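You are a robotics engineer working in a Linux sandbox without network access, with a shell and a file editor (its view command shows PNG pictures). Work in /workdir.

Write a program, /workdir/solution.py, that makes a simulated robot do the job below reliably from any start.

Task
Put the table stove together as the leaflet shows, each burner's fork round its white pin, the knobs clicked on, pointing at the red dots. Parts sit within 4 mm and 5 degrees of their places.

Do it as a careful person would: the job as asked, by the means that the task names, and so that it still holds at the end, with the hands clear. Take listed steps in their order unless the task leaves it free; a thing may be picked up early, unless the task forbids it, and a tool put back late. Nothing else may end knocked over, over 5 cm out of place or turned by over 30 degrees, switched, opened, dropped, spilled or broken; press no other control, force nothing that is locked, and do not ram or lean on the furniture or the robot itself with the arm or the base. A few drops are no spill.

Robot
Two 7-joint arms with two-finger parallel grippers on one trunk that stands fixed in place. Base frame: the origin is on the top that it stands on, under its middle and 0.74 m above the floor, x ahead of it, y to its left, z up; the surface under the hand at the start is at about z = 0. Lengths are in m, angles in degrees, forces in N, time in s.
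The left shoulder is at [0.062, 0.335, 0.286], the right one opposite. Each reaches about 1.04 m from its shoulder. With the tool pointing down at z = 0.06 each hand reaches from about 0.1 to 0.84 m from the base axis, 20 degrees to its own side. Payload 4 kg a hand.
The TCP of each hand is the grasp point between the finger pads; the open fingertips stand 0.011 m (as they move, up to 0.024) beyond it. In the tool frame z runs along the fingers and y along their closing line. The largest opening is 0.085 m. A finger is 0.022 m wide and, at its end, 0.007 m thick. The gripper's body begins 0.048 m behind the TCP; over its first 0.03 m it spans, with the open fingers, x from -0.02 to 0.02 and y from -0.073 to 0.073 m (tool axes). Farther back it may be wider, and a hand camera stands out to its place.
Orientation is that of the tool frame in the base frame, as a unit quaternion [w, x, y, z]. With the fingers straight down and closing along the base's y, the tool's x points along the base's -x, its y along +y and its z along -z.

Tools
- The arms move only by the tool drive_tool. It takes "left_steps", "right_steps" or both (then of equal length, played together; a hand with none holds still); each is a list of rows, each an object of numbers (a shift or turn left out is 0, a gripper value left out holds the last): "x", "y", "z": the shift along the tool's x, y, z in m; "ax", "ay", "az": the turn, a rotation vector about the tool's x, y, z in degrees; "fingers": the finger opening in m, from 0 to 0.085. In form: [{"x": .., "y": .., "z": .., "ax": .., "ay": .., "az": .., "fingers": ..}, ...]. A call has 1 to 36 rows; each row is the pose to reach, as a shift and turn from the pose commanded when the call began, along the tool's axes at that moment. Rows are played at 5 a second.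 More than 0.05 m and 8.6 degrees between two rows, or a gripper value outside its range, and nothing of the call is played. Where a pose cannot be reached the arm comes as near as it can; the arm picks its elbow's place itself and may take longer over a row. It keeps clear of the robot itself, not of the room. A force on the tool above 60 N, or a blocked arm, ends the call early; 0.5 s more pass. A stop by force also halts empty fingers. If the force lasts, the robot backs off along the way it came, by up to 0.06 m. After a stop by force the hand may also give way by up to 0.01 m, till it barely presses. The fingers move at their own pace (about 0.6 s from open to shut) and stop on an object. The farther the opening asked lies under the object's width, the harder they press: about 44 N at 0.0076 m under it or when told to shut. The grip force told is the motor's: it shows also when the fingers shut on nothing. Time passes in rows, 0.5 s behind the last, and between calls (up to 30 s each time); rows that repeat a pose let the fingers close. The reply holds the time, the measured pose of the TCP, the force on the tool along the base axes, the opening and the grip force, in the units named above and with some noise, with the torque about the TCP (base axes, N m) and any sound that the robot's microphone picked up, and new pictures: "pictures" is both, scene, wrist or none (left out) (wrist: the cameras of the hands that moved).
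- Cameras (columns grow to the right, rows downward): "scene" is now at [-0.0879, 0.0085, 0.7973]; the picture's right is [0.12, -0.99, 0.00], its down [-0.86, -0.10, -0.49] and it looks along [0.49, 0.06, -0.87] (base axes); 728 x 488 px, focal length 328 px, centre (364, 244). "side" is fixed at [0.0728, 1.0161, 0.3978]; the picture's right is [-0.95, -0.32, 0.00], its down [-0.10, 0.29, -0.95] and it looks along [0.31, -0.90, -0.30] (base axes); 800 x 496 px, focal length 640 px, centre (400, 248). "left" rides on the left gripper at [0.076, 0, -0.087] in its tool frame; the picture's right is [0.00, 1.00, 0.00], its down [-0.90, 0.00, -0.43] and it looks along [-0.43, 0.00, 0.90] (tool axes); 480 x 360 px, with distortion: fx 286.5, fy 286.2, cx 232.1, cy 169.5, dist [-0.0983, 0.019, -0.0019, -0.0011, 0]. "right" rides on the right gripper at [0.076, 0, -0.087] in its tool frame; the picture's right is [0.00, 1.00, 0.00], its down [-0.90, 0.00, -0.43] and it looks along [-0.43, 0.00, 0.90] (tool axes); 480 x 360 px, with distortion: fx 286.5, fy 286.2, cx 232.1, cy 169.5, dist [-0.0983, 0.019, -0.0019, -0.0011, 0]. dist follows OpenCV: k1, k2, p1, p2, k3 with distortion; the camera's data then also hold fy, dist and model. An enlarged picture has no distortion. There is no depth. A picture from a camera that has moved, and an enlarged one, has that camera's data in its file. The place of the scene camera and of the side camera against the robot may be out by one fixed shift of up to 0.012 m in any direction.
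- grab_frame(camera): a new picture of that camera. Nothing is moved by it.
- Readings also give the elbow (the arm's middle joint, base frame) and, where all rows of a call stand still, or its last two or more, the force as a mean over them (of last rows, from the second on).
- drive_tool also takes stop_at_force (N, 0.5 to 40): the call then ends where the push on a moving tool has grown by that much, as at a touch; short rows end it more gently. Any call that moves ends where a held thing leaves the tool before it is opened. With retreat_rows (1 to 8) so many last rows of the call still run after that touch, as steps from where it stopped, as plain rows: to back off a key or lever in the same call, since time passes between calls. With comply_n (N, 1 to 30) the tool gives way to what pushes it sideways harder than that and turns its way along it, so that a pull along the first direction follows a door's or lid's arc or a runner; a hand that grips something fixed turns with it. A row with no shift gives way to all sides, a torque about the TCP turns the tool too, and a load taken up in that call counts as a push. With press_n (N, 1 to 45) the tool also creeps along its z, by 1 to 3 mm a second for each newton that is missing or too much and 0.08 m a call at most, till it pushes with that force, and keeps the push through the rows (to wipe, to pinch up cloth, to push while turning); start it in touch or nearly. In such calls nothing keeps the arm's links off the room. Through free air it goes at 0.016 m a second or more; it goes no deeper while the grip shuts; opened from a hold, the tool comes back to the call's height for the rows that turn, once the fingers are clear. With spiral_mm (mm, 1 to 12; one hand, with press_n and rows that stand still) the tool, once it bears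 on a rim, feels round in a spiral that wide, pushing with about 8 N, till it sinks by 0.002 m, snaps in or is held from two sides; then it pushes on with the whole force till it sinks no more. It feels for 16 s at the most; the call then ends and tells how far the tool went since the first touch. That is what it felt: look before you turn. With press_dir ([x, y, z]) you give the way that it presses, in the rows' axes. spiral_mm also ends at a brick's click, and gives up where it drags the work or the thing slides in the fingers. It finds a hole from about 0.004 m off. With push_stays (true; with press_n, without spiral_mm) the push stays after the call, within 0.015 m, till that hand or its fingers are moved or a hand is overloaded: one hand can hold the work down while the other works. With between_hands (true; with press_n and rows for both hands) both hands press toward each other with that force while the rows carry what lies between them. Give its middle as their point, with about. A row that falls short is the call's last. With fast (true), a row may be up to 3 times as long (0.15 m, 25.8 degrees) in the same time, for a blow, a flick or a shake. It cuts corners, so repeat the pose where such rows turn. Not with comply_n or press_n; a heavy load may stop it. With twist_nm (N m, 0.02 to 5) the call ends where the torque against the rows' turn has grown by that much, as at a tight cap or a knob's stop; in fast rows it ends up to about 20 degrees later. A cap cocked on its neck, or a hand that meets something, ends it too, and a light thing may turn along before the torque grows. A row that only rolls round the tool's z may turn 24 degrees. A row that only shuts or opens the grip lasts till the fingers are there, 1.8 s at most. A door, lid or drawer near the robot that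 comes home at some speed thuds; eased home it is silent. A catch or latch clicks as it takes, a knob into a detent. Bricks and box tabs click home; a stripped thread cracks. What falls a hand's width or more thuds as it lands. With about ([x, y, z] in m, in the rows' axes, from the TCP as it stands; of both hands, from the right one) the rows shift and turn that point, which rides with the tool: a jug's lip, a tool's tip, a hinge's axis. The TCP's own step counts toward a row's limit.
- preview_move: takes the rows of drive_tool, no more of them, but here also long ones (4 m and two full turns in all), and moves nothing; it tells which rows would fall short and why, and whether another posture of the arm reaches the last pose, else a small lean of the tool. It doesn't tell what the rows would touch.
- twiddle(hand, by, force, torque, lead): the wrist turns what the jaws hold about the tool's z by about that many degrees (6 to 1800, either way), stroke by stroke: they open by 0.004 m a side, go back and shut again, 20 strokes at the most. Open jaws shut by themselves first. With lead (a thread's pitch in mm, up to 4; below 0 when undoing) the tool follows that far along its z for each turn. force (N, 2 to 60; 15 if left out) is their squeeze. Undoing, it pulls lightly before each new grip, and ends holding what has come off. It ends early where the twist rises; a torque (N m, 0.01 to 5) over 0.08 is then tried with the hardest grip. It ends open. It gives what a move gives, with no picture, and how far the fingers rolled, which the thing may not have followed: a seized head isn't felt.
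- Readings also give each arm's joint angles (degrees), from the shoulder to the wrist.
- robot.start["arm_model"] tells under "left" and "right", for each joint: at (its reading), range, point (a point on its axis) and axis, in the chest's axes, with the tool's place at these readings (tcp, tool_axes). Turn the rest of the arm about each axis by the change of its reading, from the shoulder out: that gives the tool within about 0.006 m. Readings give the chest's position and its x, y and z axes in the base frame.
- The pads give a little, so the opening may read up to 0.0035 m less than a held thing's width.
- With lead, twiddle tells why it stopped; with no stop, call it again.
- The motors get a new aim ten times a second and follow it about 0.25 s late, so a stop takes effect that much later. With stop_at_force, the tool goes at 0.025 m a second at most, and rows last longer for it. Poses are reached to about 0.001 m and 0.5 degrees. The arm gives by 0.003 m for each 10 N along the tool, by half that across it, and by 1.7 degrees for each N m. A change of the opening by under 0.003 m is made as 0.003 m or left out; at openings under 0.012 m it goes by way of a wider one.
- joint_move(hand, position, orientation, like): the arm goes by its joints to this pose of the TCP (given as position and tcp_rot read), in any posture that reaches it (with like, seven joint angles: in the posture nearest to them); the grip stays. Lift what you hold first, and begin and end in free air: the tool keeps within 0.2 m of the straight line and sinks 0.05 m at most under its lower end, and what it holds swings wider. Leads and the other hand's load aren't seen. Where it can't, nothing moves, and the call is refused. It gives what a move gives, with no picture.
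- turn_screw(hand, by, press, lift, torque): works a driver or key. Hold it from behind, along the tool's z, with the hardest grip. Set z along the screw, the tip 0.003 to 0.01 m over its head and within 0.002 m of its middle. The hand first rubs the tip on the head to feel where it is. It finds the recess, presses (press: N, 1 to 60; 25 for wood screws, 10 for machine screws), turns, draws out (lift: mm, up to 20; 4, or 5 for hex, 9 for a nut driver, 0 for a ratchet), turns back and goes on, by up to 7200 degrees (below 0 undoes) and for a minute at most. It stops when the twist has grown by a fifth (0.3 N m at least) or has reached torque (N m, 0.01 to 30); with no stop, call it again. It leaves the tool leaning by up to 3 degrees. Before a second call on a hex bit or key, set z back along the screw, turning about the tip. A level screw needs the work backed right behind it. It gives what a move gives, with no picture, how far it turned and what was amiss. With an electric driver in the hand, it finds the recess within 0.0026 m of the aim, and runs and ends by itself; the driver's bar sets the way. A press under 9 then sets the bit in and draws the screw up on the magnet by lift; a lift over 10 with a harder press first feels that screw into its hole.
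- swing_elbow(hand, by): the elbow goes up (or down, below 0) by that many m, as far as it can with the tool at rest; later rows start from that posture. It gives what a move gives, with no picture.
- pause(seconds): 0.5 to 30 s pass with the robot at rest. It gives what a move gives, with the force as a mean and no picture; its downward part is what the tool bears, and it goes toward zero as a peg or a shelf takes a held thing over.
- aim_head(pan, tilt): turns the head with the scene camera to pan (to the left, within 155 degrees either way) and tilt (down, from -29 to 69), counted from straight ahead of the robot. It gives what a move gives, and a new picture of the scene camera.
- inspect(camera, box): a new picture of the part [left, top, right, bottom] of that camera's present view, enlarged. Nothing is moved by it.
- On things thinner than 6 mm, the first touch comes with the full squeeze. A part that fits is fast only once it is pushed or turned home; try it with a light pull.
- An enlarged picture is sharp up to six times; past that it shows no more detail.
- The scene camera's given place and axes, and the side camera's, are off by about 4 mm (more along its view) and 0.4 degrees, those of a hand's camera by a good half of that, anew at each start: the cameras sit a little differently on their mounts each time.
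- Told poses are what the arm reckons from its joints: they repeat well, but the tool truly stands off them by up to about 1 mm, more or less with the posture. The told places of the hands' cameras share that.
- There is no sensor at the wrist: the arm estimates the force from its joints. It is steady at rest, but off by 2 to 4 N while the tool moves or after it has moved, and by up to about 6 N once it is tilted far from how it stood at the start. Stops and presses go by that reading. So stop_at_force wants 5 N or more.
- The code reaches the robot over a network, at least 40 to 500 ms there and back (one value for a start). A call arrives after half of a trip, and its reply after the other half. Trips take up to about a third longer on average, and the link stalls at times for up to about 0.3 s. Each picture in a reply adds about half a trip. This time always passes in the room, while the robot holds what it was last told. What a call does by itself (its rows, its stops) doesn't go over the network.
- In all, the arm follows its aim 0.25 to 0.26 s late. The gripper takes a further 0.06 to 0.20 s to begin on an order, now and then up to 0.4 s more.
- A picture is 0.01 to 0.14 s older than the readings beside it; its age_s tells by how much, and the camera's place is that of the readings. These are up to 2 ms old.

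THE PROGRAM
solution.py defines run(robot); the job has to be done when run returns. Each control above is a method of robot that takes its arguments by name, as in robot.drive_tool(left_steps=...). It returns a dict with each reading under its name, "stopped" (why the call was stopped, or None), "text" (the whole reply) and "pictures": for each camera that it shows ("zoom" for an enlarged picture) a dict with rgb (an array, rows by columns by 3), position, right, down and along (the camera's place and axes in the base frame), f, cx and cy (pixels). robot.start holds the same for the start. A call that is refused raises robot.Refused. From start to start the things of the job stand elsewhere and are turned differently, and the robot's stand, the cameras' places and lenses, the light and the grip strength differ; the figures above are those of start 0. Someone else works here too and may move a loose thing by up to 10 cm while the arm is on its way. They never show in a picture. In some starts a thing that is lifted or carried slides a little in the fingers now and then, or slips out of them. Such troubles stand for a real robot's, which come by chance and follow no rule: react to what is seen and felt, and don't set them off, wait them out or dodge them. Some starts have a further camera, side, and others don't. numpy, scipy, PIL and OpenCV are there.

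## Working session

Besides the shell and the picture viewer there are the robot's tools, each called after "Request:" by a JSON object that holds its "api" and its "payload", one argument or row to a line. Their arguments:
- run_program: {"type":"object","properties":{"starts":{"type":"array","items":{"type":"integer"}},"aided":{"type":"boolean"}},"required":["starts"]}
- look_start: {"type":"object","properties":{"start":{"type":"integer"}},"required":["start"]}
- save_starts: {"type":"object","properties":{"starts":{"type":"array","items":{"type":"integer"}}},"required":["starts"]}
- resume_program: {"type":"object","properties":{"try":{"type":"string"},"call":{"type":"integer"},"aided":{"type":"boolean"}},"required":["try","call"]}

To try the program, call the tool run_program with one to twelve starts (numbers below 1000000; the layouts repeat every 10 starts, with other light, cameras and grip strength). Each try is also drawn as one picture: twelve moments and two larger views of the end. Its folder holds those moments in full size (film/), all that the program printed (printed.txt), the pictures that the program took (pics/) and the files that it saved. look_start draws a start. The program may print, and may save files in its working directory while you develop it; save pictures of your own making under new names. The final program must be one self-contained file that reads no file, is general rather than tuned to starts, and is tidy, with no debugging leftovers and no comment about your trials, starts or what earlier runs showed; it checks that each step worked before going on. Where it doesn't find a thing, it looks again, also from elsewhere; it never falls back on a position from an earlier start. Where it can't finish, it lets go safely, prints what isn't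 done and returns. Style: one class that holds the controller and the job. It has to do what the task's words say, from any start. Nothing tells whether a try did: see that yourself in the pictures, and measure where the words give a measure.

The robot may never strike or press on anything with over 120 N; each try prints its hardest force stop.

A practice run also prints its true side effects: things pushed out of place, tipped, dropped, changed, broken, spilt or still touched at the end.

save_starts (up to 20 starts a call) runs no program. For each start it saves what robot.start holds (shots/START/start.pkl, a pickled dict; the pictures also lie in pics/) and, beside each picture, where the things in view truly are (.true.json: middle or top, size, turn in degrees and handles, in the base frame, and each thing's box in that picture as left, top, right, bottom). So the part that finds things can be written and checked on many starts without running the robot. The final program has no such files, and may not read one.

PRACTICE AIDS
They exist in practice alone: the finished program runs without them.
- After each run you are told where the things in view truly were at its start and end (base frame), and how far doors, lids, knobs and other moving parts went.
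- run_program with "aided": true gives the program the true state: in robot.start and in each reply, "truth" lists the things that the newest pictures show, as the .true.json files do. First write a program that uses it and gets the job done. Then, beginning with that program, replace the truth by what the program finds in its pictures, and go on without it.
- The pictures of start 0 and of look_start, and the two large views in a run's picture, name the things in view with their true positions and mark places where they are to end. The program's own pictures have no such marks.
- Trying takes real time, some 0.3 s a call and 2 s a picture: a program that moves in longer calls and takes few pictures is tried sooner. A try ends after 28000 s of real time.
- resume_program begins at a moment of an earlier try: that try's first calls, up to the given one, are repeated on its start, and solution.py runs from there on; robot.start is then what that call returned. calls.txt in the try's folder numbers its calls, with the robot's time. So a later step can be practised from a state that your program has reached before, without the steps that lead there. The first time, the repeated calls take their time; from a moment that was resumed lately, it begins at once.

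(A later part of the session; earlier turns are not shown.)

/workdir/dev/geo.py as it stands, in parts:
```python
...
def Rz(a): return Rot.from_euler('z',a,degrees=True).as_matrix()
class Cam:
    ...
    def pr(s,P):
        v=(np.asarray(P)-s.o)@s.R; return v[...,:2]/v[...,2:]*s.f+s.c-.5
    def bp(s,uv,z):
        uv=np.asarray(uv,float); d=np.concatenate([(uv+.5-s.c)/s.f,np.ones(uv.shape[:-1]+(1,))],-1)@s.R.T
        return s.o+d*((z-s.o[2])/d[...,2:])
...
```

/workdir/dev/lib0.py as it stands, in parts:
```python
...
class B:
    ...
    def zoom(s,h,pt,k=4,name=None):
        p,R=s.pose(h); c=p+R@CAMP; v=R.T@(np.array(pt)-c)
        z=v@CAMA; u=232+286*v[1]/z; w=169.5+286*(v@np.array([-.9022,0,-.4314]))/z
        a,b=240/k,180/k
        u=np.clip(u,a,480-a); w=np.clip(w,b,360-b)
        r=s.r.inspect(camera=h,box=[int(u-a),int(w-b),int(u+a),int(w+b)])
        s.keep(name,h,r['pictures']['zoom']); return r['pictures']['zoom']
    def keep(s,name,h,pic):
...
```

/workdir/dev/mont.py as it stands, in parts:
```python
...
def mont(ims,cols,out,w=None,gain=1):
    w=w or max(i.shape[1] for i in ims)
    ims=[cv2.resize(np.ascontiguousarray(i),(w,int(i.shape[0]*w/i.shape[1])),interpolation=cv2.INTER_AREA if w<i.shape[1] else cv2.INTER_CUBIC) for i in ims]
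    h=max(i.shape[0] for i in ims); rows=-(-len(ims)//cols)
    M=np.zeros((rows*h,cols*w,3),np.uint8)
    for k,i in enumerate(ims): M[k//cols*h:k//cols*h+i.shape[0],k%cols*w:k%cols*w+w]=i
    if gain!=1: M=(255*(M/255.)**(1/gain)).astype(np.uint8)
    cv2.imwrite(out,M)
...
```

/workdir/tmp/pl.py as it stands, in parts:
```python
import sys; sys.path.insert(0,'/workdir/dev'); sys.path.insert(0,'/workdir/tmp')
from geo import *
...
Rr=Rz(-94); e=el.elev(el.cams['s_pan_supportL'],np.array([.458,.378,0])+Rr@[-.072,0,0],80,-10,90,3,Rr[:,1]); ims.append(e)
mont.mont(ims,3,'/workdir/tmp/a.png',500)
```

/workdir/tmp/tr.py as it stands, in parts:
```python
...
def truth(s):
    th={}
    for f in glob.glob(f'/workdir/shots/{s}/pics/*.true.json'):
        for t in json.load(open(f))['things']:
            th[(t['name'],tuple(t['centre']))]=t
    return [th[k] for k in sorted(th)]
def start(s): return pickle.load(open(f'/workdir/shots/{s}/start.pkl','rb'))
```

```bash
cd /workdir; cat > tmp/w.py <<'E'
import sys; sys.path.insert(0,'/workdir/dev'); sys.path.insert(0,'/workdir/tmp')
from geo import *; from tr import *; import mont
ims=[];lf=[]
for s in range(10):
    d=start(s); c=Cam(d['pictures']['scene']); im=c.rgb.astype(np.float32)+8
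    g=(np.log(im[...,1]**2/(im[...,0]*im[...,2]))/2>.1)&(im[...,1]>im[...,0])
    g=cv2.morphologyEx(g.astype(np.uint8),cv2.MORPH_OPEN,np.ones((9,9)))
    n,lab,st,_=cv2.connectedComponentsWithStats(g); g=np.isin(lab,[i for i in range(1,n) if st[i,4]>1500])
    v,u=np.nonzero(g); P=c.bp(np.c_[u,v],0)
    L_=[t for t in truth(s) if t['name']=='leaflet']
    print(s,P.min(0)[:2],P.max(0)[:2],L_[0]['centre'] if L_ else '')
    if s in(0,5,4,7):
        a=np.arange(1.0,-1.4,-.004); b=np.arange(1.0,-.5,-.004)
        Q=np.stack(np.broadcast_arrays(b[:,None],a[None],-.74),-1); uv=c.pr(Q).astype(np.float32); w=cv2.remap(c.rgb[:,:,::-1].copy(),uv[...,0],uv[...,1],1)
        for y in np.arange(-1.3,-.6,.1): w[::4,int((1-y)/.004)]=(255,0,255); cv2.putText(w,f'{-y*10:.0f}',(int((1-y)/.004),12),0,.35,(0,0,255))
        ims.append(w)
    if L_ and s in (6,7,9,3):
        t=L_[0]; R=Rz(t['yaw']); o=np.array([*t['centre'][:2],0])+R@[0,-.0965,0]
        up=R@[0,np.cos(np.radians(60)),np.sin(np.radians(60))]
        a=np.arange(-.24,.24,.0008); b=np.arange(.34,-.03,-.0008); uv=c.pr(o+a[None,:,None]*R[:,0]+b[:,None,None]*up).astype(np.float32)
        w=cv2.remap(c.rgb[:,:,::-1].copy(),uv[...,0],uv[...,1],2); cv2.rectangle(w,(37,int(.04/.0008)),(562,int(.34/.0008)),(255,0,255)); lf.append(w)
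mont.mont(ims+lf,4,'/workdir/tmp/a.png',400)
E
python3 tmp/w.py
```

```text
0 [-0.0833 -0.6605] [0.8236 0.7514] [0.685, 0.049, 0.133]
1 [-0.0744 -0.9613] [0.836  0.4523] [0.704, -0.205, 0.133]
2 [-0.0774 -0.7019] [0.8432 0.7182] [0.705, -0.027, 0.133]
3 [-0.0765 -0.9521] [0.8886 0.4548] [0.706, -0.351, 0.133]
4 [-0.0699 -0.6438] [0.831  0.7636] [0.683, -0.008, 0.133]
5 [-0.0725 -0.6554] [0.8274 0.7482] [0.677, 0.083, 0.133]
6 [-0.1208 -1.0094] [0.8051 0.4133] [0.606, -0.272, 0.133]
7 [-0.1216 -0.9987] [0.7885 0.4065] [0.634, -0.305, 0.133]
8 [-0.0849 -0.7673] [0.8413 0.6607] [0.71, -0.005, 0.133]
9 [-0.1723 -0.9383] [0.7281 0.4554] [0.583, -0.232, 0.133]
```

View /workdir/tmp/a.png

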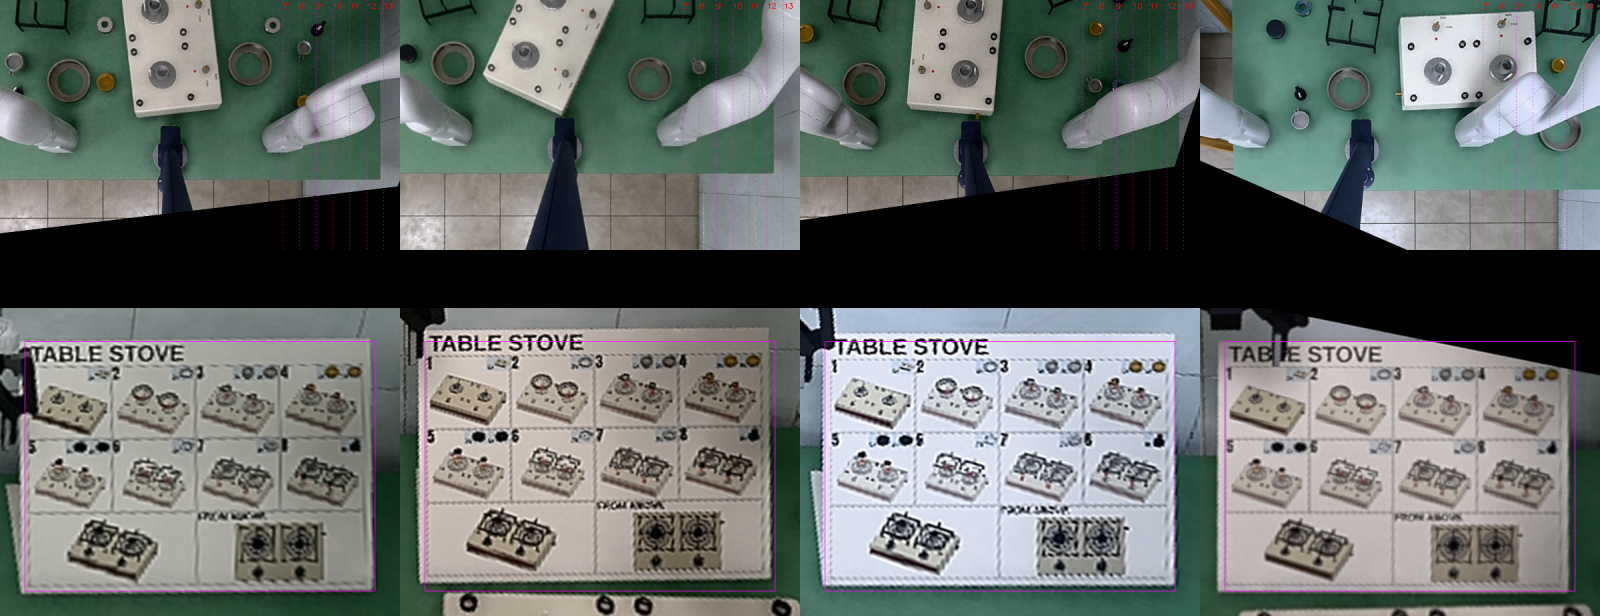

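```bash
cd /workdir; ls; ls dev tmp runs shots | head -120; cat dev/lib0.py; cat dev/geo.py
```

```text
dev
pics
runs
shots
solution.py
start0
tmp
dev:
e1.py
e2.py
e3.py
e4.py
geo.py
lib0.py
mont.py

runs:
002_start1
003_start6
004_start0
005_start0
006_start0
007_start0

shots:
0
1
2
3
4
5
6
7
8
9

tmp:
a.png
b.png
ba.py
ba2.py
cal0.npy
cals.npy
el.py
g0.pkl
k.py
pl.py
tr.py
w.py
import numpy as np, time, pickle
from scipy.spatial.transform import Rotation as Rot
def q2R(q): return Rot.from_quat([q[1],q[2],q[3],q[0]]).as_matrix()
def R2q(R):
    x,y,z,w=Rot.from_matrix(R).as_quat(); return [float(w),float(x),float(y),float(z)]
def Rz(a): return Rot.from_euler('z',a,degrees=True).as_matrix()
def Ry(a): return Rot.from_euler('y',a,degrees=True).as_matrix()
DOWN=np.diag([-1.,1,-1])
def tool(yaw,lean=0): return Rz(yaw)@DOWN@Ry(lean)
CAMP=np.array([.076,0,-.087]); CAMA=np.array([-.4314,0,.9022])
class B:
    def __init__(s,robot):
        s.r=robot; s.st=dict(robot.start); s.n=0
    def upd(s,r):
        s.st.update(r); return r
    def pose(s,h): return np.array(s.st[h+'_position']),q2R(s.st[h+'_tcp_rot'])
    def rows(s,h,p,R,step=.04,astep=8,f=None):
        p0,R0=s.pose(h); d=R0.T@(np.array(p)-p0); w=Rot.from_matrix(R0.T@R).as_rotvec(degrees=True)
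        n=int(max(1,np.ceil(np.linalg.norm(d)/step),np.ceil(np.linalg.norm(w)/astep)))
        rows=[dict(zip(('x','y','z','ax','ay','az'),map(float,np.r_[d,w]*(i+1)/n))) for i in range(n)]
        if f is not None:
            for r in rows: r['fingers']=f
        return rows
    def go(s,h,p,R=None,f=None,step=.04,say=True,**k):
        if R is None: R=s.pose(h)[1]
        t=time.time()
        r=s.upd(s.r.drive_tool(**{h+'_steps':s.rows(h,p,R,step,f=f)},**k))
        if say: s.say(h,p,R,r,t)
        return r
    def say(s,h,p,R,r,t):
        p1,R1=s.pose(h)
        print('go',h,np.round(p,4),'err',np.round((p1-p)*1000,1),np.round(Rot.from_matrix(R1@R.T).as_rotvec(degrees=True),2),'q',r[h+'_joint angles'],'F',r[h+'_contact_force'],'w',r[h+'_grip_width'],r['stopped'],'t',r['t'],round(time.time()-t,1))
    def jm(s,h,p,R,**k):
        t=time.time()
        try: r=s.upd(s.r.joint_move(hand=h,position=[float(v) for v in p],orientation=R2q(R),**k))
        except s.r.Refused as e: print('refused',e); return None
        s.say(h,p,R,r,t); return r
    def grip(s,h,f):
        r=s.upd(s.r.drive_tool(**{h+'_steps':[{'fingers':f}]})); print('grip',f,r[h+'_grip_width'],r[h+'_grip_force'],r[h+'_contact_force']); return r
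    def campose(s,target,dist,yaw,lean):
        R=tool(yaw,lean); return np.array(target)-dist*R@CAMA-R@CAMP,R
    def zoom(s,h,pt,k=4,name=None):
        p,R=s.pose(h); c=p+R@CAMP; v=R.T@(np.array(pt)-c)
        z=v@CAMA; u=232+286*v[1]/z; w=169.5+286*(v@np.array([-.9022,0,-.4314]))/z
        a,b=240/k,180/k
        u=np.clip(u,a,480-a); w=np.clip(w,b,360-b)
        r=s.r.inspect(camera=h,box=[int(u-a),int(w-b),int(u+a),int(w+b)])
        s.keep(name,h,r['pictures']['zoom']); return r['pictures']['zoom']
    def keep(s,name,h,pic):
        s.n+=1
        pickle.dump(dict(pic=pic,h=h,pose=s.pose(h) if h in('left','right') else None),open(f'{name or s.n}.pkl','wb'))
SH={'left':np.array([.06,.33,.2857]),'right':np.array([.06,-.33,.2857])}
SG={'left':np.array([-1,1,1,1,1,1,1.]),'right':np.array([1,1,-1,1,-1,1,-1.])}
UP,FORE,HAND=.4208,.3143,.3095
def wrap(a): return (a+180)%360-180
def ik(h,p,R,sw=0):
    w=np.array(p)-HAND*R[:,2]-SH[h]; d=np.linalg.norm(w)
    c=(d*d-UP*UP-FORE*FORE)/(2*UP*FORE)
    if abs(c)>1: return None
    q4=np.degrees(np.arccos(c)); a=np.degrees(np.arctan2(FORE*np.sin(np.radians(q4)),UP+FORE*c))
    az=np.degrees(np.arctan2(w[1],w[0])); pol=np.degrees(np.arccos(w[2]/d))
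    U=Rz(az)@Ry(pol)@Rz(sw)@Ry(-a)
    e=Rot.from_matrix(U).as_euler('ZYZ',degrees=True)
    if abs(e[2])>90: e=np.array([wrap(e[0]+180),-e[1],wrap(e[2]+180)])
    g=Rot.from_matrix((U@Ry(q4)).T@R@Rz(180)).as_euler('ZYZ',degrees=True)
    if abs(g[0])>90: g=np.array([wrap(g[0]+180),-g[1],wrap(g[2]+180)])
    return np.r_[e,q4,g]*SG[h]
import warnings; warnings.simplefilter('ignore')
def ext(w): return .011+.05715*(np.sqrt(1-((w/2-.005)/.05715)**2)-.7547)
def JM(b,h,p,R):
    q=ik(h,p,R); return b.jm(h,p,R,like=[float(v) for v in np.clip(q,-174,174)])
def extra(r): 
    return [l for l in r['text'].split('\n') if not l.startswith(('left_','right_','chest','head pan','t:'))]
import pickle,cv2,numpy as np,glob
from scipy.spatial.transform import Rotation as Rot
from scipy.optimize import least_squares
from scipy import ndimage as ndi
np.set_printoptions(precision=4,suppress=True,linewidth=170)
def Rz(a): return Rot.from_euler('z',a,degrees=True).as_matrix()
class Cam:
    def __init__(s,p,cal=np.zeros(6)):
        s.raw=p; s.rgb=p['rgb']; s.f,s.c=p['f'],np.array([p['cx'],p['cy']])
        u,_,v=np.linalg.svd(np.array([p['right'],p['down'],p['along']]).T); R=u@v
        s.o=np.array(p['position'])+R@cal[:3]; s.R=R@Rot.from_rotvec(cal[3:]).as_matrix()
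    def pr(s,P):
        v=(np.asarray(P)-s.o)@s.R; return v[...,:2]/v[...,2:]*s.f+s.c-.5
    def bp(s,uv,z):
        uv=np.asarray(uv,float); d=np.concatenate([(uv+.5-s.c)/s.f,np.ones(uv.shape[:-1]+(1,))],-1)@s.R.T
        return s.o+d*((z-s.o[2])/d[...,2:])
def L(f): return pickle.load(open(f,'rb'))['pic']
def circ(c,r,n=72):
    a=np.linspace(0,2*np.pi,n+1); return np.array(c)+r*np.c_[np.cos(a),np.sin(a),0*a]
def draw(cam,curves,k=2,gain=1.3,crop=None):
    im=cv2.resize((255*(cam.rgb[:,:,::-1]/255.)**(1/gain)).astype(np.uint8),None,fx=k,fy=k,interpolation=cv2.INTER_CUBIC)
    for c in curves:
        for u in (cam.pr(c)+.5)*k-.5:
            if abs(u).max()<5000: cv2.circle(im,(int(round(u[0])),int(round(u[1]))),0,(255,0,255),-1)
    return im
def ring(c,r,n=40):
    a=np.linspace(0,2*np.pi,n,endpoint=False); N=np.c_[np.cos(a),np.sin(a),0*a]; return np.array(c)+r*N,N
def cyl(cam,c,r,z0,z1,n=40):
    P,N=ring([c[0],c[1],0],r,n); f=np.einsum('ij,ij->i',N,cam.o-P)>0; P[:,2]=np.where(f,z0,z1); return P,N
def find(cam,P,N,reach,pol=0):
    if not hasattr(cam,'im'): cam.im=cv2.GaussianBlur(cam.rgb.astype(np.float32),(0,0),.8)
    T=np.cross([0,0,1.],N) if N.shape[1]==3 else N[:,3:]; N=N[:,:3]
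    u=cam.pr(P); t=cam.pr(P+1e-4*T)-u; t/=np.linalg.norm(t,axis=1)[:,None]; n=np.c_[t[:,1],-t[:,0]]
    n*=np.sign(np.einsum('ij,ij->i',n,cam.pr(P+1e-4*N)-u))[:,None]
    s=np.arange(-reach-1,reach+1.01,.25); g=(u[:,None]+s[None,:,None]*n[:,None]).astype(np.float32)
    v=cv2.remap(cam.im,g[...,0],g[...,1],cv2.INTER_LINEAR,borderMode=cv2.BORDER_REPLICATE)
    d=v[:,8:]-v[:,:-8]; s=s[4:-4]
    m=np.linalg.norm(d,axis=2) if pol==0 else pol*d.sum(2)/1.7
    k=m.argmax(1); H,W=cam.rgb.shape[:2]; st=m.max(1)
    w=np.clip(m-.7*st[:,None],0,None)*(abs(np.arange(len(s))[None]-k[:,None])<8); sk=(w*s).sum(1)/(w.sum(1)+1e-9)
    ok=(k>0)&(k<len(s)-1)&(st>12)&(u[:,0]>reach+2)&(u[:,1]>reach+2)&(u[:,0]<W-reach-2)&(u[:,1]<H-reach-2)
    return u+sk[:,None]*n,n,ok
def fitall(build,x0,reaches,fs=.15e-3):
    # build(x)-> list of (cam,P,N,pol)
    x=np.array(x0,float)
    for reach in reaches:
        M=[]
        for cam,P,N,pol in build(x):
            sc=cam.f/np.mean((P-cam.o)@cam.R[:,2]); M.append(find(cam,P,N,max(2,reach*sc),pol)+(sc,))
        def res(x): return np.concatenate([np.einsum('ij,ij->i',cam.pr(P)-u,n)[ok]/sc for (cam,P,N,pol),(u,n,ok,sc) in zip(build(x),M)])*1000
        s=least_squares(res,x,loss='cauchy',f_scale=max(fs,reach/6)*1000,max_nfev=12,diff_step=None,x_scale=1e-3); x=s.x; r=res(x)
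        print(reach,len(r),np.median(abs(r)))
    return x
```

```bash
cd /workdir; cat dev/e4.py; cat dev/mont.py; cat tmp/tr.py; cat tmp/el.py; cat tmp/pl.py
```

```text
def run(robot):
    b=B(robot); h='left'
    S=lambda a,c,z=0:np.array([.3205,-.0014,0])+Rz(6.25)@np.array([a,c+.0338,z])
    JM(b,'right',[.2,-.65,.35],tool(110))
    def shot(name,k=1.5):
        p,R=b.pose(h); b.zoom(h,p+R[:,2]*.02,k,name)
    def tr(n,near):
        t=robot.grab_frame(camera=h)['truth']; t=[x for x in t if x['name']==n]
        if t: t=min(t,key=lambda x:np.linalg.norm(np.array(x['centre'])-near)); print('   truth',t)
    def touch(p,R,F=6):
        r=b.go(h,p,R,stop_at_force=F); print('   ',extra(r)); return r
    R=tool(170)
    JM(b,h,[.35,.29,.08],tool(90)); R=tool(90)
    for w in (.085,.055,.03,.008):
        b.grip(h,w); b.go(h,[.345,.29,.03],R); touch([.345,.29,0],R); print('z',w,b.pose(h)[0][2],ext(w)); b.go(h,[.345,.29,.04],R)
    def job(n,c,yaw,off,w,wo,tip,tgt,yaw2,F=6):
        print('=====',n)
        R=tool(yaw); g=np.array([c[0],c[1],0])+R@off+[0,0,tip+ext(w)]
        b.go(h,b.pose(h)[0]*[1,1,0]+[0,0,.22]); JM(b,h,g+[0,0,.1],R); b.grip(h,wo); b.go(h,g+[0,0,.03],R); b.go(h,g,R); b.go(h,g,R)
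        b.grip(h,0.); shot(n+'_0'); b.go(h,g+[0,0,.04],R); tr(n,g); b.go(h,g*[1,1,0]+[0,0,.23],R)
        R=tool(yaw2); g=tgt+R@off+[0,0,tip+ext(w)]
        JM(b,h,g+[0,0,.07],R); b.go(h,g+[0,0,.05],R); shot(n+'_1'); tr(n,g); b.go(h,g+[0,0,.025],R)
        touch(g-[0,0,.003 if F<10 else .012],R,F); print('   dz',(b.pose(h)[0]-g)*1000); tr(n,g)
        b.grip(h,wo); b.go(h,g+[0,0,.08],R); shot(n+'_2'); tr(n,g)
    O=np.zeros(3)
    job('drip pan',[.2321,.3069],90,np.array([0,-.0625,0]),.004,.02,.008,S(-.092,0,.069),96)
    job('large burner',[.2833,.4646],160,O,.054,.075,.0185,S(-.092,0,.076),96.25)
    job('large flame ring',[.2255,.1945],96,O,.054,.075,.0085,S(-.092,0,.100),96.25)
    job('large burner cap',[.654,.468],186,O,.056,.075,.007,S(-.092,0,.113),96.25)
    job('pan support',[.458,.378],176,np.array([.038,0,0]),.004,.025,.062,S(-.092,0,.069),186.25)
    job('knob ring',[.4061,.1992],160,O,.048,.065,.0015,S(-.092,-.123,.069),96.25)
    job('gas knob',[.39,-.452],48+90,O,.01,.03,.010,S(-.092,-.123,.079),96.25,25) if 0 else None
    h='right'; JM(b,'left',[.2,.65,.35],tool(-110))
    job('gas knob',[.39,-.452],48+90,O,.01,.03,.010,S(-.092,-.123,.079),96.25,25)
import sys,pickle,cv2,numpy as np
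def load(f):
    if f.endswith('.pkl'): return pickle.load(open(f,'rb'))['pic']['rgb'][:,:,::-1]
    return cv2.imread(f)
def mont(ims,cols,out,w=None,gain=1):
    w=w or max(i.shape[1] for i in ims)
    ims=[cv2.resize(np.ascontiguousarray(i),(w,int(i.shape[0]*w/i.shape[1])),interpolation=cv2.INTER_AREA if w<i.shape[1] else cv2.INTER_CUBIC) for i in ims]
    h=max(i.shape[0] for i in ims); rows=-(-len(ims)//cols)
    M=np.zeros((rows*h,cols*w,3),np.uint8)
    for k,i in enumerate(ims): M[k//cols*h:k//cols*h+i.shape[0],k%cols*w:k%cols*w+w]=i
    if gain!=1: M=(255*(M/255.)**(1/gain)).astype(np.uint8)
    cv2.imwrite(out,M)
if __name__=='__main__':
    cols,w,g=int(sys.argv[1]),int(sys.argv[2]),float(sys.argv[3])
    mont([load(f) for f in sys.argv[4:]],cols,'/workdir/tmp/a.png',w,g)
import json,glob,numpy as np,pickle
def truth(s):
    th={}
    for f in glob.glob(f'/workdir/shots/{s}/pics/*.true.json'):
        for t in json.load(open(f))['things']:
            th[(t['name'],tuple(t['centre']))]=t
    return [th[k] for k in sorted(th)]
def start(s): return pickle.load(open(f'/workdir/shots/{s}/start.pkl','rb'))
import sys; sys.path.insert(0,'/workdir/dev')
from geo import *
import mont
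g=pickle.load(open('/workdir/tmp/g0.pkl','rb'))
D='/workdir/runs/005_start0/'
names=['s_sockL','s_sockS','s_large_burnerL','s_large_flame_ringL','s_drip_panL','s_small_burnerR','s_knob_ringL','s_large_burner_capL','s_gas_knobL','s_pan_supportL']
pics={n:L(D+n+'.pkl') for n in names}; cams={n:Cam(p) for n,p in pics.items()}
R=Rz(np.degrees(g['yaw'])); S=lambda a,b,z=0:np.array([g['x'],g['y'],z])+R@[a,b,0]; t=.069; by=.0338
# coarse: dark blobs
def build(x,parts=False):
    out=[]
    for n in names:
        c2=Cam(pics[n],x[:6]); cams[n].o,cams[n].R=c2.o,c2.R
    for n,bx in(('s_sockL',-.092),('s_sockS',.092)):
        c=cams[n]
        for a in(-1,1):
            for b in(-1,1): out.append((c,*cyl(c,S(bx+a*.072,by+b*.072),.0095,t,t+.006,20),1))
    if parts:
        for i,(n,r,z) in enumerate((('s_large_burnerL',.027,.031),('s_large_flame_ringL',.027,.019),('s_drip_panL',.065,.016))):
            out.append((cams[n],*ring([x[6+2*i],x[7+2*i],z],r),0))
    return out
x=fitall(build,np.zeros(6),[.009,.006,.003,.0015]); print(x)
x=fitall(lambda x:build(x,True),np.r_[x,.2745,.4665,.225,.195,.231,.308],[.005,.003,.0015,.001]); print(x)
build(x); np.save('/workdir/tmp/cals.npy',x[:6])
def elev(cam,c,hw,z0,z1,k=8,u=None):
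    d=cam.o-c; d[2]=0; d/=np.linalg.norm(d); 
    if u is None: u=np.array([-d[1],d[0],0])
    a=np.arange(-hw*k,hw*k)/k; z=np.arange(z1*k,z0*k,-1)/k
    P=np.array([c[0],c[1],0])+a[None,:,None]*u/1000+z[:,None,None]*np.array([0,0,.001]); uv=cam.pr(P).astype(np.float32)
    im=cv2.remap((255*(cam.rgb[:,:,::-1]/255.)**.55).astype(np.uint8),uv[...,0],uv[...,1],cv2.INTER_CUBIC)
    for zz in range(z0,z1):
        if zz%5==0:
            im[(z1-zz)*k%len(im),::4]=(255,0,255); cv2.putText(im,str(zz),(0,(z1-zz)*k),0,.4,(0,0,255))
    for aa in range(-hw,hw):
        if aa%5==0:
            im[::4,(aa+hw)*k]=(255,0,255); cv2.putText(im,str(aa),((aa+hw)*k,10),0,.35,(0,0,255))
    return im
if __name__=='__main__':
  ims=[elev(cams['s_sockL'],S(-.092,by),45,60,120),elev(cams['s_sockL'],S(-.092,by-.123),45,55,115),
     elev(cams['s_large_burnerL'],np.r_[x[6:8],0],45,-10,50),elev(cams['s_large_flame_ringL'],np.r_[x[8:10],0],45,-15,45),
     elev(cams['s_large_burner_capL'],np.r_[.654,.468,0],45,-20,40),elev(cams['s_gas_knobL'],np.r_[.195,.470,0],45,-15,45)]
  mont.mont(ims,2,'/workdir/tmp/a.png')
import sys; sys.path.insert(0,'/workdir/dev'); sys.path.insert(0,'/workdir/tmp')
from geo import *
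import mont, el
cal=np.load('/workdir/tmp/cal0.npy'); cal[2]+=.0008
def plan(cam,c,z,hw,yaw=0,k=None,st=5):
    k=k or 240/hw; a=np.arange(-hw*k,hw*k)/k; R=Rz(yaw)
    P=np.array([c[0],c[1],z])+a[None,:,None]*R[:,0]/1000-a[:,None,None]*R[:,1]/1000; uv=cam.pr(P).astype(np.float32)
    im=cv2.remap((255*(cam.rgb[:,:,::-1]/255.)**.7).astype(np.uint8),uv[...,0],uv[...,1],cv2.INTER_CUBIC)
    for aa in range(-hw,hw):
        if aa%st==0:
            j=int((aa+hw)*k); im[::3,j]=(255,0,255); im[j,::3]=(255,0,255)
            if aa%(2*st)==0: cv2.putText(im,str(aa),(j,10),0,.35,(0,0,255)); cv2.putText(im,str(-aa),(0,j),0,.35,(0,0,255))
    return im
W=lambda n,d='006':Cam(L(f'/workdir/runs/{d}_start0/{n}.pkl'),cal)
def cfit(c,x,z,r):
    x=fitall(lambda x:[(c,*ring([x[0],x[1],z],x[2]),0)],np.r_[x,r],[.003,.001]); print(x); return x[:2]
b=W('p_large_burner1'); cb=cfit(b,[.282,.4655],.031,.027)
d=W('p_drip_pan1'); cd=cfit(d,[.231,.308],.016,.065)
kr=W('p_knob_ring0'); ck=cfit(kr,[.406,.2],.008,.0235)
ims=[plan(b,cb,.024,40,70),plan(d,cd,.016,70,0,st=10),plan(kr,ck,.009,30),plan(W('p_gas_knob1'),[.195,.47],.027,25,-130),plan(W('p_pan_support0'),[.458,.378],.074,90,-94,st=10),plan(W('p_pan_support0'),[.458,.378],.038,90,-94,st=10)]
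yw=np.degrees(el.g['yaw'])
ims+=[plan(W('v7a'),el.S(-.092,el.by+.025),.113,20,yw),plan(W('v7b'),el.S(.092,el.by+.025),.113,20,yw)]
Rr=Rz(-94); e=el.elev(el.cams['s_pan_supportL'],np.array([.458,.378,0])+Rr@[-.072,0,0],80,-10,90,3,Rr[:,1]); ims.append(e)
mont.mont(ims,3,'/workdir/tmp/a.png',500)
```

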